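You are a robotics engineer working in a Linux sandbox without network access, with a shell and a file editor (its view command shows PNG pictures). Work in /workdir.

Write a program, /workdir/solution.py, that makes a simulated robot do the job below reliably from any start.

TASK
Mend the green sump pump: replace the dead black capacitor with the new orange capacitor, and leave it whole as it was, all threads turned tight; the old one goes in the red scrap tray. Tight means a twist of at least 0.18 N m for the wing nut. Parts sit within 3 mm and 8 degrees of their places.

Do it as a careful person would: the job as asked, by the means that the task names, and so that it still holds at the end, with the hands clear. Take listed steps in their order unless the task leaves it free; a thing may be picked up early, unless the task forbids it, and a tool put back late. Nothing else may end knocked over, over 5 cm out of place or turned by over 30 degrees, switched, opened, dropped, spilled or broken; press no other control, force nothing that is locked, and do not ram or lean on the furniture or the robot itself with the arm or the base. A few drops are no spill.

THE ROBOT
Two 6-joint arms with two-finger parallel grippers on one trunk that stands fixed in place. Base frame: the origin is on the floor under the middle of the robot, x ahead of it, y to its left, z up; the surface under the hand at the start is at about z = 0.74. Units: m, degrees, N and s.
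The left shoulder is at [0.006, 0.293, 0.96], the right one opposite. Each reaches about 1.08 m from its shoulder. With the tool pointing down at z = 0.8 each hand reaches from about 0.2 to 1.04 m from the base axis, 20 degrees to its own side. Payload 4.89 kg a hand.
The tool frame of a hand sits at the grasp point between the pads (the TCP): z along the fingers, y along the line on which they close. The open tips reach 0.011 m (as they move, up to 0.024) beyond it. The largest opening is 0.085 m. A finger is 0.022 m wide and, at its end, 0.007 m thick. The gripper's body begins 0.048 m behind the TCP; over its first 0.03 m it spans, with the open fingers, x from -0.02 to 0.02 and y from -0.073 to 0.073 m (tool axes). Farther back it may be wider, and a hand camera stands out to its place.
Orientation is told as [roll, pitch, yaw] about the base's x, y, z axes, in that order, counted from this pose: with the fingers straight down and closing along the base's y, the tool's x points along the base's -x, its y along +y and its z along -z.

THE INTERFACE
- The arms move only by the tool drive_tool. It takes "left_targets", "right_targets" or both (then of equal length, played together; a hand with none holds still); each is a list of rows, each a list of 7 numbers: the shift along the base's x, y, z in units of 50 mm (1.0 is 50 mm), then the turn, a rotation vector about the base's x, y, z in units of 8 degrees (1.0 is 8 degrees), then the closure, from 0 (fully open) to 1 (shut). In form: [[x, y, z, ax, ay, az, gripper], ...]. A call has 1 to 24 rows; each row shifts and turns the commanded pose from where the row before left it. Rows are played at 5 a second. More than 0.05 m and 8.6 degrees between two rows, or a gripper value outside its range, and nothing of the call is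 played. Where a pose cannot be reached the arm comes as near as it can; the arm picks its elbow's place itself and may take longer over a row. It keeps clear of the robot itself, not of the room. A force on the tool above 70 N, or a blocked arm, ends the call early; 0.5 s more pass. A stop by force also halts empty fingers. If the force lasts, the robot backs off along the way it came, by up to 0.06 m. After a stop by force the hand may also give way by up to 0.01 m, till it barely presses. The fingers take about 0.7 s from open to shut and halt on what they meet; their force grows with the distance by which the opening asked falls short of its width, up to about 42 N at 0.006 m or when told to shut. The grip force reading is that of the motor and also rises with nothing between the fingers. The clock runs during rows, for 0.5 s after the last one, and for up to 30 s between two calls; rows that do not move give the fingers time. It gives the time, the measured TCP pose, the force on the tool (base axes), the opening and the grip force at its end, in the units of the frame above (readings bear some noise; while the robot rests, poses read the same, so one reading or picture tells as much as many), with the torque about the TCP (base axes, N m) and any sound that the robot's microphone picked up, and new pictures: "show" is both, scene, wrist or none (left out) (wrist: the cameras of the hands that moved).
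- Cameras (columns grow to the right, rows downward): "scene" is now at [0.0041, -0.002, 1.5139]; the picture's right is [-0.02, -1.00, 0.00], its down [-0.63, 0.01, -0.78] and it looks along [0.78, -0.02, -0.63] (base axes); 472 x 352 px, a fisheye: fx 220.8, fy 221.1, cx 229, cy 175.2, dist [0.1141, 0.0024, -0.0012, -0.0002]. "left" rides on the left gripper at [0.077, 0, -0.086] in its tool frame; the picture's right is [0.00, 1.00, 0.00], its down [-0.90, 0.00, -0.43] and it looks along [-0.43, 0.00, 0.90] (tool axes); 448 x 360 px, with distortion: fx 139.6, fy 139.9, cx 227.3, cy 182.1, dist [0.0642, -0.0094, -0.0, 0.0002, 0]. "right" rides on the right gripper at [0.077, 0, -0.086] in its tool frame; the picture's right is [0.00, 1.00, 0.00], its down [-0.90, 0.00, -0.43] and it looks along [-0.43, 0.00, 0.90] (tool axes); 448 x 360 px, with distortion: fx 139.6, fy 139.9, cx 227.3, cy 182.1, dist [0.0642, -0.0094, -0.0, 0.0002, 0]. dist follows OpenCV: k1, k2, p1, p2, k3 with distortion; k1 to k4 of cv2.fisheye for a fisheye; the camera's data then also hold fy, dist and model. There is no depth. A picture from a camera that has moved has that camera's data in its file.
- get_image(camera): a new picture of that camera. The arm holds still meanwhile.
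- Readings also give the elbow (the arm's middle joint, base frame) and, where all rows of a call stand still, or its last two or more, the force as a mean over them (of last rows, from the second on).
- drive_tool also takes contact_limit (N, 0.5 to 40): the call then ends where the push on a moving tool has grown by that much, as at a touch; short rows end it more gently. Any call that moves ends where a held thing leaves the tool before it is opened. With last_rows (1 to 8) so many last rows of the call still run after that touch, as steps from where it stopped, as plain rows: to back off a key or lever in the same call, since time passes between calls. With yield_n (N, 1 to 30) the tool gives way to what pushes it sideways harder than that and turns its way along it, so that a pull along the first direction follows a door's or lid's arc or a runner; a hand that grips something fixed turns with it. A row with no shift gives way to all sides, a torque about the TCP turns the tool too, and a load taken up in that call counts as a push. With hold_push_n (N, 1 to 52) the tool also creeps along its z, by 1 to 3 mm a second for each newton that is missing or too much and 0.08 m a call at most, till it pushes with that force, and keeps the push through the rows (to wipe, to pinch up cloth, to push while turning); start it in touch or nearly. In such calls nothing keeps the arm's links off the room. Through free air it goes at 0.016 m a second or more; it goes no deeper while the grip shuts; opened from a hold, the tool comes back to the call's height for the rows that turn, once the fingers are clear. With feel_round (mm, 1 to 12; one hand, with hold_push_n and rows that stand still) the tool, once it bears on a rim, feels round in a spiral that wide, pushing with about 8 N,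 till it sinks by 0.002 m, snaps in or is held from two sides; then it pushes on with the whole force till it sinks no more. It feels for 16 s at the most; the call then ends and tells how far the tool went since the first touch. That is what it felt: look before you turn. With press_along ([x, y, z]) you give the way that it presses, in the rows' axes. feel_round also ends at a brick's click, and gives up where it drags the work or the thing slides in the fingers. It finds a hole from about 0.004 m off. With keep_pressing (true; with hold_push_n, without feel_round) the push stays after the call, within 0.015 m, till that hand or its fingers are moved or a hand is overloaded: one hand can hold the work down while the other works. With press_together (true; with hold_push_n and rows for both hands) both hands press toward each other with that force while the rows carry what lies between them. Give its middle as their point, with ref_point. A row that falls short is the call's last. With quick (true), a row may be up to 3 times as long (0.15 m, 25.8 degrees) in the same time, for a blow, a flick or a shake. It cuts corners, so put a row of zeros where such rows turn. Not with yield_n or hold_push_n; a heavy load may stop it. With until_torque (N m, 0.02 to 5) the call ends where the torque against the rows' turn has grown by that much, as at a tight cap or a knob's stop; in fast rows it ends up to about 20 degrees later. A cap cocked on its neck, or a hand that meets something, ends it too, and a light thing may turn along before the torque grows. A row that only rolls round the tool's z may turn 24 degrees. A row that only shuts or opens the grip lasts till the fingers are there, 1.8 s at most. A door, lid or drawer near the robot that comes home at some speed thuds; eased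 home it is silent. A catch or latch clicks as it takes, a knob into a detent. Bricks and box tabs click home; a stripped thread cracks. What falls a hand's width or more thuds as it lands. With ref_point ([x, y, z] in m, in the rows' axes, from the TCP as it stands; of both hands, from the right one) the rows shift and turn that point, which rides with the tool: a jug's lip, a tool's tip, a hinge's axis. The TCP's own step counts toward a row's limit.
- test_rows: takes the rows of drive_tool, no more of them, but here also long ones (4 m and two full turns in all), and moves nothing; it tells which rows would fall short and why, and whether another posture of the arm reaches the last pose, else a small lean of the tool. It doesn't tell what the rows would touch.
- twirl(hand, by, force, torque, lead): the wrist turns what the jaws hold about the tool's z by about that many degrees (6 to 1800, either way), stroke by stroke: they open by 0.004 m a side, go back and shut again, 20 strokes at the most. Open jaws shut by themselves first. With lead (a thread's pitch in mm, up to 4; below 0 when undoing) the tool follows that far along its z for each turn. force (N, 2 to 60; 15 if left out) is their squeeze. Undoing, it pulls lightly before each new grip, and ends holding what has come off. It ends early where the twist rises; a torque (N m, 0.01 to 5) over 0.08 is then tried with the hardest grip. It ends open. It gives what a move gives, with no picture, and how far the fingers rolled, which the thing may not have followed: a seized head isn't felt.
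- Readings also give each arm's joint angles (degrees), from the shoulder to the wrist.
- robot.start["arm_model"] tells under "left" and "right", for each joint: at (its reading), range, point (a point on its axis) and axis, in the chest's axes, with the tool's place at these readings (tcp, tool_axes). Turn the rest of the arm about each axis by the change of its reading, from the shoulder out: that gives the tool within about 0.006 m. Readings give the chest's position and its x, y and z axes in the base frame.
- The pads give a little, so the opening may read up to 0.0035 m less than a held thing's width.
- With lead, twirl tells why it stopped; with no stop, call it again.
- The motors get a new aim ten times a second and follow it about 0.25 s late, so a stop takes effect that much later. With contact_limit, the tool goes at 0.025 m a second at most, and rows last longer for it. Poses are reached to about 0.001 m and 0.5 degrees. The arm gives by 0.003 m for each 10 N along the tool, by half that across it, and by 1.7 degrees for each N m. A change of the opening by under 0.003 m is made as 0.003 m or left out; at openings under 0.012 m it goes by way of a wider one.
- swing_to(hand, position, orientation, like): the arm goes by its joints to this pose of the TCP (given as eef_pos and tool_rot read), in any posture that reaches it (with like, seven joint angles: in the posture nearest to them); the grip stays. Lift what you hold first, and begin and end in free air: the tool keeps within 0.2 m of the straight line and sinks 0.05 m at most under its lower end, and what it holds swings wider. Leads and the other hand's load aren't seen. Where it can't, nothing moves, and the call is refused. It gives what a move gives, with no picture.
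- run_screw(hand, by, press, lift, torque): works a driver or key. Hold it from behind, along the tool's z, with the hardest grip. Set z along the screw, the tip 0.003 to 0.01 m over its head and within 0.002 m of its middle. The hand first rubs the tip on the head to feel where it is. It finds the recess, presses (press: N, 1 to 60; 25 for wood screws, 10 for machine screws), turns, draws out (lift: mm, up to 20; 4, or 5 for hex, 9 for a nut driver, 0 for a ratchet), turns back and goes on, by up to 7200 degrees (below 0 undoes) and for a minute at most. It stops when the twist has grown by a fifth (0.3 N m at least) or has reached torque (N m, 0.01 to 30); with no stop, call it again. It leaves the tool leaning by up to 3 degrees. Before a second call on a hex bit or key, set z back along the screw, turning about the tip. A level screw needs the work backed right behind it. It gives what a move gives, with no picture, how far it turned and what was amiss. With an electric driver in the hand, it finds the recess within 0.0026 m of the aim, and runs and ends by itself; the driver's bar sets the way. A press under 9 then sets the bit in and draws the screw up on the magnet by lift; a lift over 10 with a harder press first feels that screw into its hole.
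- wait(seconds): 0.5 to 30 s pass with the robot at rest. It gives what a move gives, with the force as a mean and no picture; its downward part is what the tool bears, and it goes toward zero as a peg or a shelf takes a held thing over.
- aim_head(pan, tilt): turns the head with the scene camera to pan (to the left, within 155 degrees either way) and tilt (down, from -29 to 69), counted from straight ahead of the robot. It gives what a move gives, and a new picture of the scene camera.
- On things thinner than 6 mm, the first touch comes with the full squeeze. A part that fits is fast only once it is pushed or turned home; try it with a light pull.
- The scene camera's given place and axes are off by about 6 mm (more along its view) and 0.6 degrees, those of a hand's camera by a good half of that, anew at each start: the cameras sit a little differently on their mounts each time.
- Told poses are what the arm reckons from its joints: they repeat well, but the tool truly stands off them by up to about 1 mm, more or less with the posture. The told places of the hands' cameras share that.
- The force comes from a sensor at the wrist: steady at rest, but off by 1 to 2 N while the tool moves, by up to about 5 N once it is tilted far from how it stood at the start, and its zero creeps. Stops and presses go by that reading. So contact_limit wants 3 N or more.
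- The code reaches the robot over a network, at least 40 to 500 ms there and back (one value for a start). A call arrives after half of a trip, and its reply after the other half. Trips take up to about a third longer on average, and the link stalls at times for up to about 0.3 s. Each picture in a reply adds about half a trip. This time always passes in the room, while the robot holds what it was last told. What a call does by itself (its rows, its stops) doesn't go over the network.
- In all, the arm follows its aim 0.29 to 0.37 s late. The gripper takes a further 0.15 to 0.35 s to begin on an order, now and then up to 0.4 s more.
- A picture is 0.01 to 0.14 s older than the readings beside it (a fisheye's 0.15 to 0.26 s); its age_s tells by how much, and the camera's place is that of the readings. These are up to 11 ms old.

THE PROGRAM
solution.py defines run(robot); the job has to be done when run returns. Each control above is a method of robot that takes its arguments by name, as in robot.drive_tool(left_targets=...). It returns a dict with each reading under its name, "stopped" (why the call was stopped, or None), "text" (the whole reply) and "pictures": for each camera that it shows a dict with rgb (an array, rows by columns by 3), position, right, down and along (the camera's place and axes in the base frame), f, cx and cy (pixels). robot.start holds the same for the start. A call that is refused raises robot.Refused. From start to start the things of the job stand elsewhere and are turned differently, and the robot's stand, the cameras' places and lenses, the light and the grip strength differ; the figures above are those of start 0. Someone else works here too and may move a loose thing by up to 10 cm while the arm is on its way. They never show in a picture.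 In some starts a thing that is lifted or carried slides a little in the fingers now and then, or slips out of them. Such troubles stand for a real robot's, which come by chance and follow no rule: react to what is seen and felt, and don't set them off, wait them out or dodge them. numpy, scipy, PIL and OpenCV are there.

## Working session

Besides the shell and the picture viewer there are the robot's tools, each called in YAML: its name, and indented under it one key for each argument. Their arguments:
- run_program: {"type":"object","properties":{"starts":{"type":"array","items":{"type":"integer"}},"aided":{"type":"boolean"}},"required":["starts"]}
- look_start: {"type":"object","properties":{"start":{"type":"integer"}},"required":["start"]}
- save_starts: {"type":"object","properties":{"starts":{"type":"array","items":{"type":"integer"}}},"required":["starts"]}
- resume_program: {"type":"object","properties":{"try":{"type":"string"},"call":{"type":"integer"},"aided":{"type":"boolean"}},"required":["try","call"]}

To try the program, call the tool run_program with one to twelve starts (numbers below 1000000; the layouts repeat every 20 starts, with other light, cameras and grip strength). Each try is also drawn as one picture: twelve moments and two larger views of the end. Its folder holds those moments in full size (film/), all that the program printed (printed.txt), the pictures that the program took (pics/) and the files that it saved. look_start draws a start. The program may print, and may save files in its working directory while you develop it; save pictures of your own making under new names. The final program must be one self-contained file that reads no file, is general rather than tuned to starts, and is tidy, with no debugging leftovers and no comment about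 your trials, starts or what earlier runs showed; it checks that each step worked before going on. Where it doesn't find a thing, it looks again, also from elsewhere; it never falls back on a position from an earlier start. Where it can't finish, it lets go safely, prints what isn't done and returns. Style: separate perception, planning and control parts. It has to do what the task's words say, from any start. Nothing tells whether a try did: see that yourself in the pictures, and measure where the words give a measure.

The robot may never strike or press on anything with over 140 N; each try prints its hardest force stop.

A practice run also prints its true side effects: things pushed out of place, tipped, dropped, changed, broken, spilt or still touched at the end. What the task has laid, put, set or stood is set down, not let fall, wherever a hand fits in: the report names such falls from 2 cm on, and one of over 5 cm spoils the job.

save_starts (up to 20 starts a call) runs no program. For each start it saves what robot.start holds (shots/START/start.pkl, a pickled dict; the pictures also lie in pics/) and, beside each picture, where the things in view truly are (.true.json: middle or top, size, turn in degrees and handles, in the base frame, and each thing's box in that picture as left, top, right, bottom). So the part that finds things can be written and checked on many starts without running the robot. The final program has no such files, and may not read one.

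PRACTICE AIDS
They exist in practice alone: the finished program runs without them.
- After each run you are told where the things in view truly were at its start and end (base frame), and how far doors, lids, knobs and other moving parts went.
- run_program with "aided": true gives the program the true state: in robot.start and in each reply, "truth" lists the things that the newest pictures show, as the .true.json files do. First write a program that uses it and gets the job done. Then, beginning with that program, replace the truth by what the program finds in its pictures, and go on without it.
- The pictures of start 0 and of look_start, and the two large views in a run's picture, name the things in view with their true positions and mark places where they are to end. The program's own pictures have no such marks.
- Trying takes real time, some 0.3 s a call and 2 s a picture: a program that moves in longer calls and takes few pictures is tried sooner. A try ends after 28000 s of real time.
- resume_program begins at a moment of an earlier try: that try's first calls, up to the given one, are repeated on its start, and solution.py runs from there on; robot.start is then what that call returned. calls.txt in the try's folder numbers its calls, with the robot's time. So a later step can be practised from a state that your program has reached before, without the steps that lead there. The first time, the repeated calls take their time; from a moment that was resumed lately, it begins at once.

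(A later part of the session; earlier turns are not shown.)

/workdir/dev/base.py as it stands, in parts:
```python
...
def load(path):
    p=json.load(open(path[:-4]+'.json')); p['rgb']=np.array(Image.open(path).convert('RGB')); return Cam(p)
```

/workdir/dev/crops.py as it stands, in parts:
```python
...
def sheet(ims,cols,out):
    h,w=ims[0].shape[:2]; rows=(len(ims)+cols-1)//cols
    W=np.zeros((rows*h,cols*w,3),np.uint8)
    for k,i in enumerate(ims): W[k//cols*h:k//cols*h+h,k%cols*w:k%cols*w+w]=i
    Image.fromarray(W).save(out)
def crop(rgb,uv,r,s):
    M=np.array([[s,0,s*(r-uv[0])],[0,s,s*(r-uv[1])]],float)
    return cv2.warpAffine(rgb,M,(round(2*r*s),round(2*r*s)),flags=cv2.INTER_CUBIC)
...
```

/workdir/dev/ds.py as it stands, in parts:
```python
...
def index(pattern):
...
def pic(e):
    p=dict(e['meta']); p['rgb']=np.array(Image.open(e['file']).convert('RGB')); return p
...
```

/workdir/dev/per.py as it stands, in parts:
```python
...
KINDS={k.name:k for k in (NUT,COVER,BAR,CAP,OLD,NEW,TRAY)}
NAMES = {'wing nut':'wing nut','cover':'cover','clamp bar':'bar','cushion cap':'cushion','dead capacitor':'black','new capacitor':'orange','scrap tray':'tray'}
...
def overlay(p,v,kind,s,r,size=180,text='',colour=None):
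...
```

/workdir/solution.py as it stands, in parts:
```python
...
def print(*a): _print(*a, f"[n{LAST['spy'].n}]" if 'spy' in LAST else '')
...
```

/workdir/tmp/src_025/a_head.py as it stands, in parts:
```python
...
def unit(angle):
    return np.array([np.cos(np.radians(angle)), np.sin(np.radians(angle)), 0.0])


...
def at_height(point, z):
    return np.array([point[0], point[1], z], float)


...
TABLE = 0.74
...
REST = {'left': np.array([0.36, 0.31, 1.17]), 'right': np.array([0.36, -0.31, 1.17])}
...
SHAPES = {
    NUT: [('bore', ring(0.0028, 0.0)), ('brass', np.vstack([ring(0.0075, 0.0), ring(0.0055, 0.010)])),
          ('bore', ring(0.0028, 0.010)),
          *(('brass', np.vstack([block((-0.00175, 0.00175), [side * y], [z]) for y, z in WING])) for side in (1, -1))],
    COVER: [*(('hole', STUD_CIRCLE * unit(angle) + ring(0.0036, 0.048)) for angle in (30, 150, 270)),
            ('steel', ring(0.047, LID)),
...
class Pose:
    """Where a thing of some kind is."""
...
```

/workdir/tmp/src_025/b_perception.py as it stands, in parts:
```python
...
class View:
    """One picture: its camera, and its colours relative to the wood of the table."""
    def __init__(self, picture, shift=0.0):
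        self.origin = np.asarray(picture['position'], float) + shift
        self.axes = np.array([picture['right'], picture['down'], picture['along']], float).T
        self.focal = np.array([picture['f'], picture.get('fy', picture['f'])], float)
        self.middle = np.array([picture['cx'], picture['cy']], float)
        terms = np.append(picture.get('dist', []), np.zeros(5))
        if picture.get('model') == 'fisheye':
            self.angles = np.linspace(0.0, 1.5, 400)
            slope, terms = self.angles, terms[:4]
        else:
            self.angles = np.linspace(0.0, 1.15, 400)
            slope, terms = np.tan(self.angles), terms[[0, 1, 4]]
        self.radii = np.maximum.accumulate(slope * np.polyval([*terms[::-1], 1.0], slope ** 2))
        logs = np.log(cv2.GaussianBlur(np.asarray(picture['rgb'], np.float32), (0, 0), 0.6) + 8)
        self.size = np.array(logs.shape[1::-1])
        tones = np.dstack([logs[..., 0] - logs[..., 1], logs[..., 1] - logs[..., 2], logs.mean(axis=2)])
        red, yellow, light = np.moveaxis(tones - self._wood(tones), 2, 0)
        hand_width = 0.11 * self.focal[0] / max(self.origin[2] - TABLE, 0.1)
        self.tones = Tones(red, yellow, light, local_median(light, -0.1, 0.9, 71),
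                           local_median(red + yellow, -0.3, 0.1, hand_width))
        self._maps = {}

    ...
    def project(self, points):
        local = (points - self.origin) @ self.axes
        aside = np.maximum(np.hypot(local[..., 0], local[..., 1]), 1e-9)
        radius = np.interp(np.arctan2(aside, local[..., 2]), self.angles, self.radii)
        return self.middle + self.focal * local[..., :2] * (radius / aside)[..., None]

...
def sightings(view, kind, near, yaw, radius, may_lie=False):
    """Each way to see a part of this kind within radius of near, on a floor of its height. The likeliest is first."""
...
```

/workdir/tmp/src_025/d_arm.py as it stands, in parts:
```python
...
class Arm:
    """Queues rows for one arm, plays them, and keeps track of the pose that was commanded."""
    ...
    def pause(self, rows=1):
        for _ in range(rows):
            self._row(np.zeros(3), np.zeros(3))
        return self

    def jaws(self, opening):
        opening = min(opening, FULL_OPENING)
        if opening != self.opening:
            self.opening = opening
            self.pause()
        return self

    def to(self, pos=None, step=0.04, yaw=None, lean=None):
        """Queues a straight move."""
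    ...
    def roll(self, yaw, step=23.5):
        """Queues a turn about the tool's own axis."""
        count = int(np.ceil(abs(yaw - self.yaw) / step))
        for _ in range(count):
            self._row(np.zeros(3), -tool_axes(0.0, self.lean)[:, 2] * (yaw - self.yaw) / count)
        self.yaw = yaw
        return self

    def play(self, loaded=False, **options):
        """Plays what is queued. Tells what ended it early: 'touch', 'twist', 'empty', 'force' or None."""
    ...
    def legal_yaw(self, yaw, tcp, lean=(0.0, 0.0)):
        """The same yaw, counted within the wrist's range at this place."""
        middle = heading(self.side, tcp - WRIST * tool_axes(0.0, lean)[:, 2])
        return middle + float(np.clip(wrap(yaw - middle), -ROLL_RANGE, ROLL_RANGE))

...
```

View /workdir/tmp/v.png

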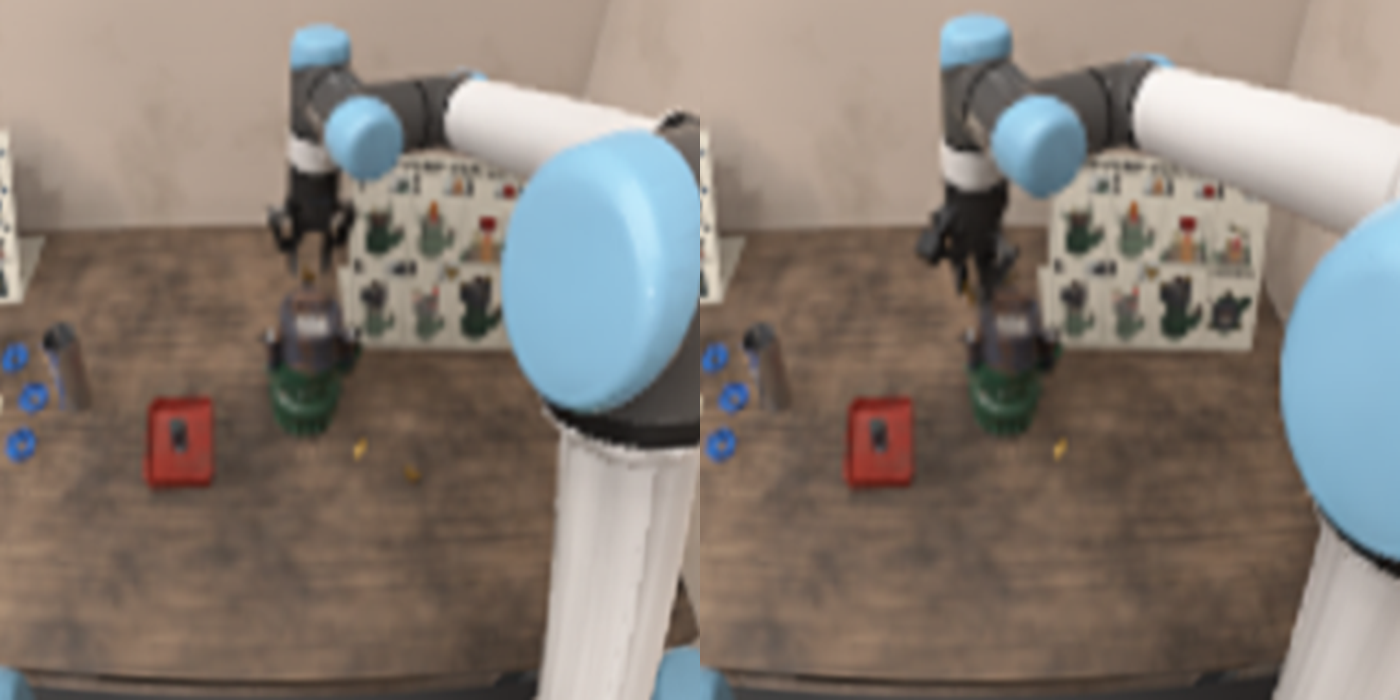

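```bash
cd /workdir; cat src/a_head.py src/b_perception.py src/c_planning.py src/d_arm.py > solution.py; cat >> solution.py <<'E'
def run(robot):
    C=np.array([0.695,-0.08,0.0]); stud=C+0.068*unit(240)
    l=Arm(robot,'left'); l.to(REST['left']).play()
    a=Arm(robot,'right'); a.to(at_height(stud-0.17*unit(60),1.1)).jaws(0.048).play()
    for rel in (0,-25,-50,-90,-135,180,45):
        yaw=a.legal_yaw(60+rel,stud-0.1*unit(60)); out=[]
        a.to(at_height(stud-0.17*unit(60),0.95)).roll(yaw).play()
        d=0.13
        for h in (0.17,0.14,0.12,0.10,0.085,0.07,0.055,0.04,0.02):
            a.to(at_height(stud-d*unit(60),a.aim[2])).to(at_height(stud-d*unit(60),0.94-h)).pause().play()
            s=a.to(at_height(stud-0.015*unit(60),0.94-h),0.003).play(contact_limit=3.0)
            d=(stud-a.pos)@unit(60)
            out.append(f"{h*1000:.0f}:{d*1000-14:.0f}{'' if s=='touch' else s}")
            d+=0.015
        print('rel',rel,' '.join(out))
E
```

```text
(no output)
```

run_program:
  starts: [112]
  aided: true

```text
start 112: the program ran to its end; ended at 291 s after 137 calls; force stops 2, the hardest at 110 N; side effects: sump cover is still touched; picture: runs/028_start112/film.png
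truly, at the start (base frame, m): new orange capacitor middle [0.864, -0.07, 0.767], turned 19.0 degrees; sump pump cover middle [0.707, -0.08, 0.918], turned -90.0 degrees; wing nut middle [0.763, -0.08, 0.93], turned -90.0 degrees; wing nut middle [0.661, -0.021, 0.93], turned -90.0 degrees; wing nut middle [0.661, -0.139, 0.93], turned -90.0 degrees; red scrap tray top [0.61, 0.089, 0.744], turned -89.0 degrees; casing tube middle [0.705, 0.33, 0.809], turned -90.0 degrees; red scrap tray middle [0.61, 0.089, 0.755], turned -89.0 degrees; green sump pump middle [0.703, -0.092, 0.836], turned -90.0 degrees
truly, at the end (base frame, m): new orange capacitor middle [0.864, -0.07, 0.767], turned 19.0 degrees; sump pump cover middle [0.681, -0.121, 0.918], turned -94.0 degrees; wing nut middle [0.737, -0.125, 0.93], turned -94.0 degrees; wing nut middle [0.64, -0.059, 0.93], turned -94.0 degrees; wing nut middle [0.631, -0.176, 0.93], turned -64.0 degrees; red scrap tray top [0.61, 0.089, 0.744], turned -89.0 degrees; green sump pump middle [0.677, -0.133, 0.836], turned -94.0 degrees; red scrap tray middle [0.61, 0.089, 0.755], turned -89.0 degrees; leaflet middle [0.999, -0.353, 0.873], turned -83.0 degrees
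rel 0 170:50 140:48 120:53 100:53 85:53 70:12 55:13 40:0None 20:1None
rel -25 170:49 140:46 120:55 100:55 85:53 70:16 55:10 40:2None 20:1None
rel -50 170:37 140:36 120:37 100:27 85:27 70:27 55:24 40:20 20:18
rel -90 170:36 140:52 120:61 100:66 85:81 70:97 55:111 40:112 20:101
rel -135 170:111 140:104 120:99 100:95 85:79 70:77 55:74 40:60 20:41
rel 180 170:101 140:96 120:97 100:101 85:78 70:70 55:57 40:22 20:22
rel 45 170:79 140:80 120:81 100:69 85:72 70:72 55:71 40:68 20:42
```

```bash
cd /workdir; cat src/a_head.py src/b_perception.py src/c_planning.py src/d_arm.py > solution.py; cat >> solution.py <<'E'
def run(robot):
    l=Arm(robot,'left'); l.to(REST['left']).play()
    a=Arm(robot,'right'); a.to([0.5,-0.3,1.1]).jaws(0.048).play()
    def where():
        t=robot.get_image(camera='scene').get('truth',[])
        c=[x for x in t if 'cover' in x['name']]
        return np.array([c[0]['centre'][0]-0.012,c[0]['centre'][1],0.0]) if c else None
    C=np.array([0.695,-0.08,0.0]); stud=C+0.068*unit(240)
    for rel in (0,-35,-55,-75,-90,-110,-135,-160,180):
        a.to(at_height(stud-0.15*unit(60),a.aim[2])).play()
        yaw=a.legal_yaw(60+rel,stud-0.1*unit(60)); out=[]
        a.to(at_height(stud-0.15*unit(60),0.98)).roll(yaw).play()
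        for h in (0.22,0.19,0.16,0.135,0.11,0.09,0.08,0.07,0.06,0.05,0.035,0.02):
            a.to(at_height(stud-0.135*unit(60),0.94-min(h,0.17))).pause().play()
            if h>0.17: continue
            s=a.to(at_height(stud-0.015*unit(60),0.94-h),0.003).play(contact_limit=3.0)
            d=(stud-a.pos)@unit(60)
            out.append(f"{h*1000:.0f}:{d*1000-14:.0f}{'' if s=='touch' else s}")
            a.to(at_height(stud-0.135*unit(60),a.aim[2])).pause().play()
        print('rel',rel,' '.join(out),where())
E
```

```text
(no output)
```

run_program:
  starts: [112]
  aided: true

```text
start 112: the program ran to its end; ended at 1000 s after 379 calls; force stops 0; side effects: none; picture: runs/029_start112/film.png
truly, at the start (base frame, m): new orange capacitor middle [0.864, -0.07, 0.767], turned 19.0 degrees; sump pump cover middle [0.707, -0.08, 0.918], turned -90.0 degrees; wing nut middle [0.763, -0.08, 0.93], turned -90.0 degrees; wing nut middle [0.661, -0.021, 0.93], turned -90.0 degrees; wing nut middle [0.661, -0.139, 0.93], turned -90.0 degrees; red scrap tray top [0.61, 0.089, 0.744], turned -89.0 degrees; casing tube middle [0.705, 0.33, 0.809], turned -90.0 degrees; red scrap tray middle [0.61, 0.089, 0.755], turned -89.0 degrees; green sump pump middle [0.703, -0.092, 0.836], turned -90.0 degrees
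truly, at the end (base frame, m): new orange capacitor middle [0.864, -0.07, 0.767], turned 19.0 degrees; sump pump cover middle [0.707, -0.08, 0.918], turned -90.0 degrees; wing nut middle [0.763, -0.08, 0.93], turned -90.0 degrees; wing nut middle [0.661, -0.021, 0.93], turned -90.0 degrees; wing nut middle [0.661, -0.139, 0.93], turned -1.0 degrees; red scrap tray top [0.61, 0.089, 0.744], turned -89.0 degrees; green sump pump middle [0.704, -0.092, 0.836], turned -90.0 degrees; red scrap tray middle [0.61, 0.089, 0.755], turned -89.0 degrees; leaflet middle [0.999, -0.353, 0.873], turned -83.0 degrees
rel 0 160:50 135:48 110:54 90:54 80:12 70:18 60:12 50:12 35:2None 20:1None [ 0.695 -0.08   0.   ]
rel -35 160:38 135:38 110:38 90:38 80:22 70:20 60:19 50:15 35:3 20:2None [ 0.695 -0.08   0.   ]
rel -55 160:38 135:38 110:37 90:30 80:30 70:30 60:30 50:29 35:23 20:23 [ 0.695 -0.08   0.   ]
rel -75 160:43 135:62 110:62 90:60 80:59 70:57 60:55 50:53 35:47 20:34 [ 0.695 -0.08   0.   ]
rel -90 160:48 135:63 110:63 90:66 80:68 70:66 60:63 50:60 35:55 20:41 [ 0.695 -0.08   0.   ]
rel -110 160:35 135:53 110:50 90:59 80:62 70:55 60:46 50:47 35:30 20:31 [ 0.695 -0.08   0.   ]
rel -135 160:37 135:36 110:34 90:23 80:23 70:22 60:18 50:16 35:2None 20:1None [ 0.695 -0.08   0.   ]
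rel -160 160:59 135:57 110:54 90:16 80:13 70:9 60:8 50:8 35:2None 20:1None [ 0.695 -0.08   0.   ]
rel 180 160:92 135:92 110:96 90:88 80:33 70:28 60:15 50:8 35:2None 20:1None [ 0.695 -0.08   0.   ]
```

```bash
cd /workdir; cat dev/per.py; cat dev/crops.py | head -40; ls runs/027_start120/pics | sed -n '60,100p' | tr '\n' ' '
```

```text
import sys,time; sys.path.insert(0,'/workdir/dev')
from crops import *
from base import rpy2R
exec(open('/workdir/src/a_head.py').read()); exec(open('/workdir/src/b_perception.py').read())
KINDS={k.name:k for k in (NUT,COVER,BAR,CAP,OLD,NEW,TRAY)}
NAMES = {'wing nut':'wing nut','cover':'cover','clamp bar':'bar','cushion cap':'cushion','dead capacitor':'black','new capacitor':'orange','scrap tray':'tray'}
def things(truth, kind):
    out=[]
    for t in truth:
        if NAMES[kind.name] in t['name']:
            if 'top' in t: p=np.array([*t['top'][:2],TABLE])
            elif kind is COVER: p=np.array([*t['handles'][0][:2],t['foot_top_z'][0]])
            else: p=np.array([*t['centre'][:2],t['foot_top_z'][0]])
            out.append((p,t['yaw']+(180 if kind is COVER else 90 if kind is NUT else 0),t.get('tilt',0)))
    return out
def overlay(p,v,kind,s,r,size=180,text='',colour=None):
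    uv=v.project(s.pos+attitude(s.yaw,s.tilt)@[0,0,kind.height/2]); sc=size/2/r
    base=p['rgb'] if colour is None else np.dstack([(v.colour(colour)*255).astype(np.uint8)]*3)
    im=crop(base,uv,r,sc)
    for n,piece in SHAPES[kind]:
        q=(v.project(s.pos+piece@attitude(s.yaw,s.tilt).T)-uv+r)*sc
        cv2.polylines(im,[cv2.convexHull(np.rint(q*16).astype(np.int32))],True,(0,255,0),1,cv2.LINE_AA,4)
    cv2.putText(im,text,(2,12),0,0.4,(255,255,0),1)
    return im
import sys; sys.path.insert(0,'/workdir/dev')
from ds import *
from base import Cam
import cv2
def sheet(ims,cols,out):
    h,w=ims[0].shape[:2]; rows=(len(ims)+cols-1)//cols
    W=np.zeros((rows*h,cols*w,3),np.uint8)
    for k,i in enumerate(ims): W[k//cols*h:k//cols*h+h,k%cols*w:k%cols*w+w]=i
    Image.fromarray(W).save(out)
def crop(rgb,uv,r,s):
    M=np.array([[s,0,s*(r-uv[0])],[0,s,s*(r-uv[1])]],float)
    return cv2.warpAffine(rgb,M,(round(2*r*s),round(2*r*s)),flags=cv2.INTER_CUBIC)
if __name__=='__main__':
    pat,tag,kind,fit,r,s,cols,step=sys.argv[1:9]
    D=[e for e in index(pat) if e['tag'].endswith(tag) and e['part'] and kind in e['part'][0] and str(bool(e['part'][3]))[0]==fit][::int(step)]
    ims=[]
    for e in D[:int(sys.argv[9])]:
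        p=pic(e); c=Cam(p); im=crop(p['rgb'],c.project(e['part'][1]+[0,0,0.01]),int(r),float(s))
        cv2.putText(im,e['run'].replace('_start','.')+f":{e['n']}",(2,12),0,0.4,(255,255,255),1); ims.append(im)
    sheet(ims,int(cols),'/workdir/tmp/m1.png'); print(len(D))
222_right.png 224_right.json 224_right.png 230_right.json 230_right.png 232_right.json 232_right.png 234_right.json 234_right.png 237_right.json 237_right.png 239_right.json 239_right.png 241_right.json 241_right.png 243_right.json 243_right.png 245_right.json 245_right.png 247_right.json 247_right.png 249_right.json 249_right.png 251_right.json 251_right.png 254_right.json 254_right.png 258_right.json 258_right.png 260_right.json 260_right.png 262_right.json 262_right.png 264_right.json 264_right.png 266_right.json 266_right.png 269_right.json 269_right.png 271_right.json 271_right.png 
```

```bash
cd /workdir; cat dev/ds.py; cat > dev/looks.py <<'E'
"""python3 dev/looks.py run n1,n2,... : crops about the true part with the best fit from the current source"""
import sys; sys.path.insert(0,'/workdir/dev')
from per import *
run=sys.argv[1]; ns=[int(x) for x in sys.argv[2].split(',')]
D=[e for e in index(run) if e['n'] in ns]; ims=[]
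for e in D:
    p=pic(e); v=View(p); kind=KINDS[e['part'][0]]
    c=[t for t in e['truth'] if NAMES[kind.name] in t['name'] and 'centre' in t]
    t=min(c,key=lambda t:np.linalg.norm(np.array(t['centre'])-e['part'][1])) if c else None
    mid=np.array(t['centre']) if t else e['part'][1]
    near=at_height(mid,t['foot_top_z'][0] if t and t['foot_top_z'][0]>0.743 else TABLE)
    S=sightings(v,kind,near,0.0,0.04,may_lie=True)
    print(e['n'],t and (t['centre'],t['yaw'],t['tilt']),[(np.round((s.middle-mid)*1000).astype(int).tolist(),round(s.yaw),s.tilt,round(s.quality,2),round(s.agreement,2)) for s in S[:4]])
    ims.append(cv2.resize(p['rgb'],(300,300),interpolation=cv2.INTER_AREA))
    s=S[0] if S else Pose(kind,mid); r=max(20,1.5*max(kind.height,2*kind.radius)*140/np.linalg.norm(mid-v.origin)*0.8)
    ims+= [overlay(p,v,kind,s,r,300,str(e['n'])),overlay(p,v,kind,s,r,300,'',SHAPES[kind][-1][0])]
sheet(ims,min(6,len(ims)) if len(ims)>6 else 3,'/workdir/tmp/v.png')
E
python3 - <<'E'
import pickle
L=pickle.load(open('/workdir/runs/027_start120/log.pkl','rb'))
print([e['n'] for e in L if e['fn']=='get_image' and 170<e['n']<215])
E
python3 dev/looks.py 027_start120 177,179,181,183
```

```text
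import sys,glob,pickle,json,numpy as np,os
from PIL import Image
def index(pattern):
    out=[]
    for d in sorted(glob.glob(f'/workdir/runs/{pattern}')):
        if not os.path.exists(d+'/log.pkl'): continue
        L=pickle.load(open(d+'/log.pkl','rb')); last={}
        files=[f for f in sorted(glob.glob(d+'/pics/*.png'),key=lambda f:int(os.path.basename(f).split('_')[0])) if not os.path.basename(f).startswith('000')]; k=-1
        for e in L:
            for c,p in e['pics'].items():
                k+=1; f=files[k] if k<len(files) else ''
                if f.endswith(c+'.png'):
                    out.append(dict(run=os.path.basename(d),n=e['n'],cam=c,file=f,meta=p,tag='/'.join(t for t in e['tags'] if t not in('look','<lambda>','persist')),part=e['part'],truth=e.get('truth',[]),load=e.get('load'),
                        pos=last.get(c+'_eef_pos'),rot=last.get(c+'_tool_rot'),width=last.get(c+'_width')))
            if 'left_eef_pos' in e: last=e
    return out
def pic(e):
    p=dict(e['meta']); p['rgb']=np.array(Image.open(e['file']).convert('RGB')); return p
if __name__=='__main__':
    from collections import Counter
    D=index(sys.argv[1])
    for k,v in sorted(Counter((e['tag'],e['part'] and (e['part'][0],e['part'][3])) for e in D).items(),key=str): print(v,k)
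[173, 175, 177, 179, 181, 183, 189, 191, 193, 195, 197, 199, 201, 203, 205, 207, 209, 211]
177 ([0.77, -0.329, 0.755], -106.0, 90) [([2, -2, 0], -16, 90, 0.77, 0.93), ([2, -2, 0], -16, 90, 0.77, 0.93), ([12, -5, 12], 0, 0, 0.71, 0.89), ([12, -5, 12], 0, 0, 0.7, 0.89)]
179 ([0.77, -0.329, 0.755], -106.0, 90) [([3, 2, 0], 164, 90, 0.77, 0.93), ([3, 2, 0], 164, 90, 0.77, 0.93), ([-5, 4, 12], 0, 0, 0.67, 0.88), ([-5, 4, 12], 0, 0, 0.67, 0.88)]
181 ([0.77, -0.329, 0.755], -106.0, 90) [([1, -1, 0], -17, 90, 0.76, 0.93), ([2, -1, 0], -17, 90, 0.76, 0.92), ([11, -4, 12], 0, 0, 0.67, 0.87), ([11, -4, 12], 0, 0, 0.67, 0.86)]
183 ([0.77, -0.329, 0.755], -106.0, 90) [([3, 2, 0], 164, 90, 0.75, 0.93), ([4, 2, 0], 163, 90, 0.75, 0.93), ([2, 10, 12], 0, 0, 0.61, 0.79), ([2, 10, 12], 0, 0, 0.61, 0.79)]
```

View /workdir/tmp/v.png

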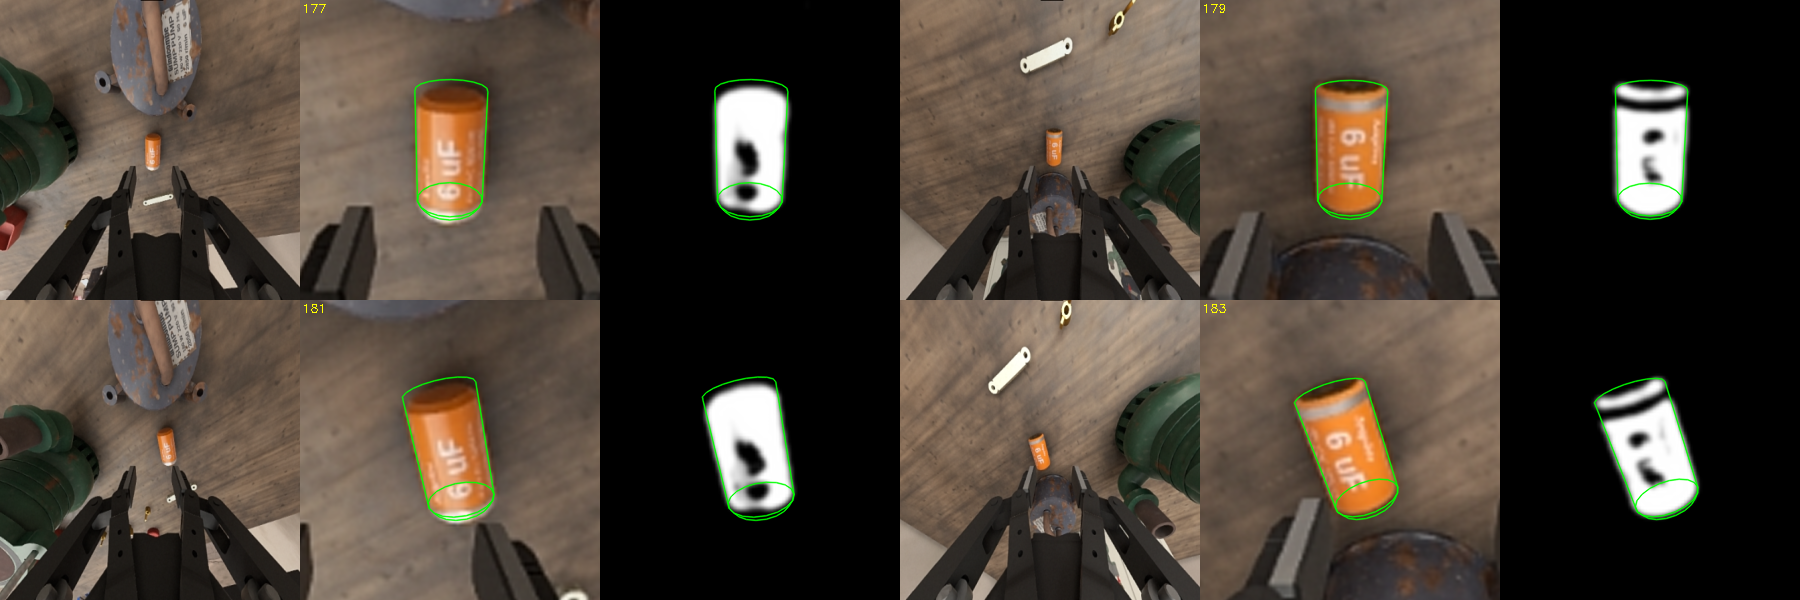

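```bash
cd /workdir; cat > dev/t17.py <<'E'
import sys; sys.path.insert(0,'/workdir/dev')
from per import *
ims=[];rows=[]
for pat in ('024*','025_start11[23]','027_start12[02]'):
  for e in index(pat):
    c=[t for t in e['truth'] if 'orange' in t['name']]
    if not c or e['cam']=='scene' or e['load']: continue
    t=c[0]; mid=np.array(t['centre']); d=np.linalg.norm(mid-e['meta']['position'])
    if t['foot_top_z'][0]>0.75 or d>0.45: continue
    rows.append((e,t,d))
print(len(rows),sum(t['tilt']>45 for e,t,d in rows))
pickle.dump(rows,open('/workdir/tmp/newrows.pkl','wb'))
up=[r for r in rows if r[1]['tilt']<10 and r[2]<0.25][::3][:8]; ly=[r for r in rows if r[1]['tilt']>45]; ly=ly[::max(1,len(ly)//16)][:16]
for e,t,d in up+ly:
    p=pic(e); v=View(p); r=0.045*140/d*1.2
    im=crop(p['rgb'],v.project(np.array(t['centre'])),r,90/r)[:180,:180]; cv2.putText(im,f"{d:.2f} {t['tilt']:.0f}",(2,12),0,0.4,(255,255,0),1); ims.append(im)
sheet(ims,8,'/workdir/tmp/v.png')
E
python3 dev/t17.py
```

```text
524 66
```

View /workdir/tmp/v.png

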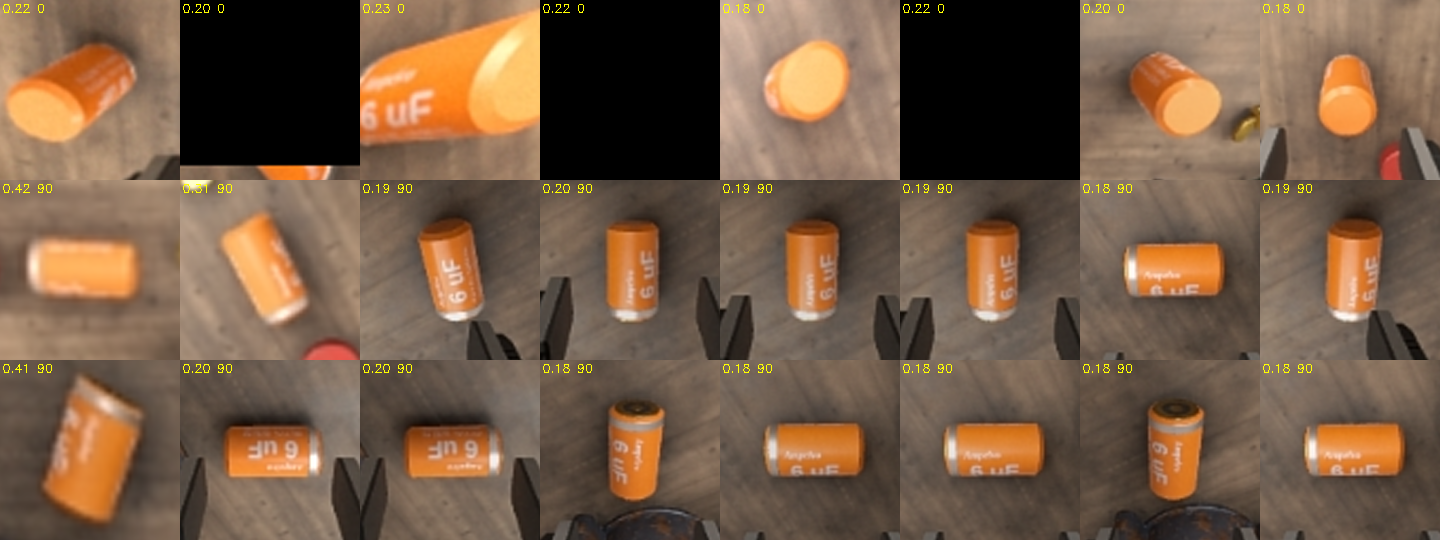

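```bash
cd /workdir; python3 dev/story.py 027_start121 50 100; echo; python3 dev/story.py 027_start122 172 245
```

```text
50 recover/free_hand l[614 121 867] r[-0 -4 -20] w39.9 B(863 20 926 y-20 t0) T(761 79 930 y-90 t0)
51 recover/free_hand/rise l[614 121 906] r[-0 -4 -20] w39.9 B(863 20 926 y-20 t0) T(761 79 930 y-90 t0)
52 recover/sits_in_pump l[860 22 996] r[0 -4 -20] w47.9 B(863 20 932 y90 t0) T(761 79 930 y-90 t0)
58 recover/search l[683 -159 1050] r[0 -0 0] w84.8 B(863 20 926 y90 t0) T(761 79 930 y-90 t0)
78 park/take/look_closely l[761 78 995] r[0 -0 -51] w47.9 B(761 79 951 y129 t180) T(761 79 930 y-90 t0)
80 recover/free_hand l[761 78 995] r[0 -0 -51] w56.1 B(758 83 951 y162 t180) T(761 79 930 y-90 t0)
81 recover/free_hand/rise l[761 78 1034] r[0 -0 -51] w56.1 B(758 83 951 y162 t180) T(761 79 930 y-90 t0)
84 recover/search l[791 -16 1050] r[0 -0 0] w84.8 B(758 83 951 y162 t180) T(761 79 930 y-90 t0)
86 unscrew l[761 80 984] r[-0 -0 -90] w39.9 B(761 79 920 y-180 t0) T(761 79 930 y-90 t0)
88 unscrew/lower l[761 79 957] r[-0 -0 -90] w39.9 B(761 79 920 y-180 t0) T(761 79 930 y-90 t0)
90 unscrew/stroke l[760 79 958] r[0 0 152] w3.6 B(761 79 920 y-180 t0) T(761 79 931 y152 t0)
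91 unscrew/wind_back l[761 79 958] r[0 0 176] w39.9 B(761 79 920 y-180 t0) T(761 79 931 y152 t0)
92 unscrew/stroke l[761 79 958] r[0 0 152] w8.3 B(761 79 920 y-180 t0) T(761 79 932 y139 t0)
93 unscrew/wind_back l[761 79 959] r[-0 -0 176] w40.3 B(761 79 920 y-180 t0) T(761 79 932 y139 t0)
94 unscrew/stroke l[761 79 959] r[-0 0 152] w8.3 B(761 79 920 y-180 t0) T(761 79 933 y140 t0)
95 unscrew/wind_back l[760 79 960] r[0 0 176] w40.3 B(761 79 920 y-180 t0) T(761 79 933 y140 t0)
96 unscrew/stroke l[761 79 960] r[0 -0 152] w8.3 B(761 79 920 y-180 t0) T(761 79 934 y140 t0)
97 unscrew/wind_back l[761 79 961] r[0 0 176] w40.3 B(761 79 920 y-180 t0) T(761 79 934 y140 t0)
98 unscrew/stroke l[761 79 962] r[0 -0 152] w3.6 B(761 79 920 y-180 t0) T(761 79 935 y152 t0)
99 unscrew/wind_back l[761 79 962] r[0 -0 176] w39.9 B(761 79 920 y-180 t0) T(761 79 935 y152 t0)
100 unscrew/stroke l[761 79 962] r[0 -0 152] w8.3 B(761 79 920 y-180 t0) T(761 79 936 y140 t0)

172 scrap/carry l[638 230 921] r[0 0 -90] w0.0 F[0 -0 0] stopped in row 1: the held thing left the tool B(695 20 856 y90 t0) T(618 206 759 y-73 t90)
173 recover/free_hand l[638 230 921] r[0 0 -90] w40.0 B(695 20 856 y90 t0) T(618 206 759 y-73 t90)
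174 recover/free_hand/rise l[639 231 961] r[0 0 -90] w40.0 B(695 20 856 y90 t0) T(618 206 759 y-73 t90)
175 recover/sits_in_pump l[695 20 975] r[-0 0 -90] w50.0 B(695 20 876 y90 t0) T(618 206 759 y-73 t90)
176 recover/sits_in_pump/touch_top l[695 20 975] r[-0 0 -90] w0.0 B(695 20 876 y90 t0) T(618 206 759 y-73 t90)
177 r/sits_in_pump/touch_top/lower l[695 20 930] r[-0 0 -90] w0.0 B(695 20 876 y90 t0) T(618 206 759 y-73 t90)
178 recover/sits_in_pump/rise l[695 20 950] r[-0 0 -90] w0.0 B(695 20 876 y90 t0) T(618 206 759 y-73 t90)
181 recover/search l[715 -30 1050] r[0 -0 0] w85.1 B(695 20 876 y90 t0) T(618 206 759 y-73 t90)
184 take/look_closely l[814 33 847] r[0 -1 -150] w50.3 B(813 33 740 y0 t0) T(813 31 767 y0 t0)
185 recover/free_hand l[815 33 847] r[-0 -2 -150] w58.5 B(813 33 740 y0 t0) T(813 31 767 y0 t0)
186 recover/free_hand/rise l[814 34 870] r[0 0 -150] w58.5 B(813 33 740 y0 t0) T(813 31 767 y0 t0)
193 recover/search l[774 220 1050] r[0 0 0] w85.1 B(813 33 740 y0 t0)
195 take/look_closely l[812 26 839] r[-0 -0 -135] w50.3 B(812 26 740 y0 t0) T(813 31 767 y0 t0)
197 take/grip l[812 30 838] r[-1 0 -150] w50.3 B(813 32 740 y0 t0) T(813 31 767 y0 t0)
198 take/grip/lower l[812 31 838] r[-2 0 -149] w50.3 F[0 -1 -0] touch B(813 32 740 y0 t0) T(813 31 767 y0 t0)
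199 recover/free_hand l[812 30 838] r[-1 0 -149] w58.5 B(813 32 740 y0 t0) T(813 31 767 y0 t0)
200 recover/free_hand/rise l[812 30 879] r[-1 0 -149] w58.5 B(813 32 740 y0 t0) T(813 31 767 y0 t0)
211 recover/search l[475 19 1050] r[0 -0 -0] w85.1 B(813 32 740 y0 t0) T(813 31 767 y0 t0)
213 take/look_closely l[815 26 839] r[0 0 -135] w50.3 B(814 27 740 y0 t0)
215 take/grip l[813 30 839] r[-1 -0 -150] w50.3 B(813 32 740 y0 t0) T(813 31 767 y0 t0)
216 take/grip/lower l[813 31 839] r[-1 0 -150] w50.3 F[5 -6 -0] touch B(813 32 740 y0 t0) T(813 31 767 y0 t0)
217 recover/free_hand l[813 31 839] r[-1 -0 -150] w58.5 B(813 32 740 y0 t0) T(813 31 767 y0 t0)
218 recover/free_hand/rise l[813 33 879] r[0 -0 -150] w58.5 B(813 32 740 y0 t0) T(813 31 767 y0 t0)
235 recover/search l[594 210 1050] r[-0 0 150] w85.1 B(813 32 740 y0 t0) T(813 31 767 y0 t0)
241 park/take/look_closely l[811 30 848] r[0 -1 -150] w50.3 B(812 32 740 y0 t0) T(813 31 767 y0 t0)
242 recover/free_hand l[812 31 847] r[-0 -2 -150] w58.5 B(812 32 740 y0 t0) T(813 31 767 y0 t0)
243 recover/free_hand/rise l[812 32 869] r[0 0 -150] w58.5 B(812 32 740 y0 t0) T(813 31 767 y0 t0)
244 recover/search l[714 70 1049] r[-0 0 -0] w85.1 B(812 32 740 y0 t0) T(813 31 767 y0 t0)
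```

```bash
cd /workdir; cat dev/t16.py; python3 dev/story.py 027_start121 205 222;  python3 dev/story.py 027_start123 258 310
```

```text
# offline search on the lab's far pictures
import sys; sys.path.insert(0,'/workdir/dev')
from labds import *
K=cases(sys.argv[1]); V={}
for c in K:
    kind=c['kind']; C=c['C']; out=[]
    if sys.argv[2] not in kind.name: continue
    if c['p'][2]<0.7: continue
    vs=[View(pic(e)) for e in c['far']]
    others=[t for e in c['far'] for t in e['truth'] if 'centre' in t and np.linalg.norm(np.array(t['centre'])-c['p'])>0.004 and any(k in t['name'] for k in ('nut','cover','bar','cap'))]
    levels=[(C+(-0.1,-0.07,0),0.5),(C+UP*(0.189 if kind is NUT else 0.15),0.09)]
    res=[]
    for near,r in levels:
        seen=[s for v in vs for s in sightings(v,kind,near,0.0,r,True)]
        seen=[s for s in seen if np.all((s.middle-C)[:2]>WORK_AREA[0]) and np.all((s.middle-C)[:2]<WORK_AREA[1]) and (s.aloft or flat_distance(s.middle,C)>0.055)]
        seen=[s for s in seen if not any(flat_distance(s.middle,t['centre'])<(0.06 if 'cover' in t['name'] else 0.025) and (t['centre'][2]>0.83)==s.aloft and (not s.aloft or 'nut' in t['name'] and kind is NUT) for t in others)]
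        isT=lambda s: flat_distance(s.middle,c['p'])<0.03 and s.aloft==(c['p'][2]>0.83)
        m,a,b=best_pair([s for s in seen if isT(s)])
        if a:
            if a.aloft: a=triangulated(a,b)
            res.append(f"T{m:.2f} e{flat_distance(a.middle,c['p'])*1000:.0f}"+(f" z{(a.middle-c['p'])[2]*1000:.0f}" if a.aloft else '')+(f" t{a.tilt}!" if abs(a.tilt-c['tilt'])>20 else ''))
        m,a,b=best_pair([s for s in seen if not isT(s)])
        if a: res.append(f"F{m:.2f}@{np.round(a.middle-C,2).tolist()}")
    print(c['run'][-3:],kind.name[:5],c['tilt'],f"r{flat_distance(c['p'],C):.2f}",'UP' if c['p'][2]>0.83 else '',' '.join(res))
205 scrap/carry l[797 245 996] r[0 -0 -45] w0.0 F[-0 -1 -0] stopped in row 1: the held thing left the tool B(795 20 856 y90 t0) T(809 120 755 y-122 t90)
206 recover/free_hand l[797 245 996] r[0 -0 -45] w39.9 B(795 20 856 y90 t0) T(809 120 755 y-122 t90)
207 recover/free_hand/rise l[797 245 1036] r[0 -0 -45] w39.9 B(795 20 856 y90 t0) T(809 120 755 y-122 t90)
208 recover/sits_in_pump l[795 20 975] r[0 0 -90] w50.2 B(795 20 876 y90 t0) T(809 120 755 y-122 t90)
209 recover/sits_in_pump/touch_top l[795 20 975] r[0 0 -90] w0.0 B(795 20 876 y90 t0) T(809 120 755 y-122 t90)
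210 r/sits_in_pump/touch_top/lower l[795 20 930] r[0 0 -90] w0.0 B(795 20 876 y90 t0) T(809 120 755 y-122 t90)
211 recover/sits_in_pump/rise l[795 20 950] r[0 0 -90] w0.0 B(795 20 876 y90 t0) T(809 120 755 y-122 t90)
218 recover/search l[695 210 1049] r[0 0 -0] w85.1 B(795 20 876 y90 t0) T(809 120 755 y-122 t90)
220 scrap/take/look_closely l[804 124 840] r[0 -4 -75] w50.2 B(804 123 740 y0 t0) T(809 120 755 y-122 t90)
222 withdraw/free_hand l[804 124 839] r[0 -4 -75] w58.1
258 press_home/rise r[644 -80 1004] r[0 0 -90] w0.0 B(645 -79 872 y90 t0) T(657 -80 918 y-90 t0)
262 park/take/look_closely r[436 -172 816] r[0 -8 -31] w48.4 B(447 -178 747 y149 t98) T(444 -174 746 y-119 t98)
264 park/take/grip r[436 -170 816] r[0 -8 -28] w48.4 B(452 -178 747 y152 t98) T(444 -174 746 y-119 t98)
265 park/take/grip/lower r[436 -170 766] r[0 -8 -28] w48.4 B(452 -178 747 y152 t98) T(444 -174 746 y-119 t98)
266 park/take/grip r[436 -170 770] r[0 -8 -28] w20.4 B(452 -178 747 y152 t98) T(447 -171 747 y-127 t92)
267 recover/free_hand r[436 -169 770] r[0 -8 -28] w40.7 B(452 -178 747 y152 t98) T(444 -171 746 y-149 t98)
268 recover/free_hand/rise r[436 -170 806] r[0 -8 -28] w40.7 B(452 -178 747 y152 t98) T(444 -171 746 y-149 t98)
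275 recover/search r[720 116 1050] r[0 -0 0] w84.8 B(452 -178 747 y152 t98) T(444 -171 746 y-149 t98)
279 park/take/look_closely r[439 -167 816] r[0 -8 -60] w48.0 B(444 -178 747 y120 t98) T(444 -171 746 y-149 t98)
281 park/take/grip r[441 -162 816] r[0 -8 -60] w48.0 B(449 -178 747 y120 t98) T(444 -171 746 y-149 t98)
282 park/take/grip/lower r[440 -162 766] r[0 -8 -60] w48.0 B(449 -178 747 y120 t98) T(444 -171 746 y-149 t98)
283 park/take/grip r[440 -162 770] r[-0 -8 -60] w20.0 B(449 -178 747 y120 t98) T(442 -174 747 y-139 t90)
284 recover/free_hand r[439 -161 770] r[-0 -8 -60] w40.0 B(449 -178 747 y120 t98) T(437 -171 746 y-124 t113)
285 recover/free_hand/rise r[439 -162 806] r[-0 -8 -60] w40.0 B(449 -178 747 y120 t98) T(437 -171 746 y-124 t113)
296 recover/search r[425 -79 1050] r[-0 0 0] w85.3 B(449 -178 747 y120 t98) T(437 -171 746 y-124 t113)
300 park/take/look_closely r[431 -168 817] r[0 -8 -34] w48.0 B(442 -176 747 y146 t98) T(437 -171 746 y-124 t113)
302 park/take/grip r[430 -165 817] r[0 -8 -34] w48.0 B(445 -176 747 y146 t98) T(437 -171 746 y-124 t113)
303 park/take/grip/lower r[430 -165 766] r[0 -8 -34] w48.0 B(445 -176 747 y146 t98) T(437 -171 746 y-124 t113)
304 park/take/grip r[430 -165 766] r[0 -8 -34] w32.1 B(445 -176 747 y146 t98) T(438 -171 746 y-124 t105)
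305 park/lift r[430 -165 796] r[0 -8 -34] w32.1 B(445 -176 747 y146 t98) T(438 -171 775 y-124 t105)
306 park/set_down/carry r[430 -166 1066] r[3 -7 -54] w0.0 F[-0 -1 -0] stopped in row 17 (right hand): the held thing left the tool; the comm B(445 -176 747 y146 t98) T(440 -89 750 y-59 t0)
307 recover/free_hand r[430 -165 1066] r[3 -7 -54] w40.0 B(445 -176 747 y146 t98) T(440 -89 750 y-59 t0)
308 recover/free_hand/rise r[430 -166 1106] r[3 -7 -54] w40.0 B(445 -176 747 y146 t98) T(440 -89 750 y-59 t0)
309 recover/sits_in_pump r[712 -79 995] r[0 0 20] w48.0 B(712 -79 932 y90 t0) T(553 -211 750 y-16 t0)
```

```bash
cd /workdir; python3 dev/looks.py 027_start121 213,215,217,219,221
```

```text
213 ([0.809, 0.12, 0.755], -122.0, 90) [([3, 1, 0], -30, 90, 0.76, 0.86), ([3, 1, 0], -31, 90, 0.77, 0.86), ([0, -3, 12], 0, 0, 0.6, 0.8), ([0, -3, 12], 0, 0, 0.61, 0.79)]
215 ([0.809, 0.12, 0.755], -122.0, 90) [([-1, 20, 0], 120, 90, 0.46, 0.68), ([-1, 21, 0], 117, 90, 0.46, 0.68)]
217 ([0.809, 0.12, 0.755], -122.0, 90) []
219 ([0.809, 0.12, 0.755], -122.0, 90) [([-5, 4, 12], 0, 0, 0.78, 0.87), ([-5, 3, 12], 0, 0, 0.8, 0.85), ([5, -2, 0], 150, 90, 0.7, 0.76), ([8, -3, 0], -32, 90, 0.71, 0.75)]
221 ([0.809, 0.12, 0.755], -122.0, 90) [([5, -2, 0], 149, 90, 0.74, 0.73), ([0, 13, 12], 0, 0, 0.58, 0.74), ([5, -2, 0], 150, 90, 0.74, 0.72), ([1, 14, 12], 0, 0, 0.57, 0.73)]
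```

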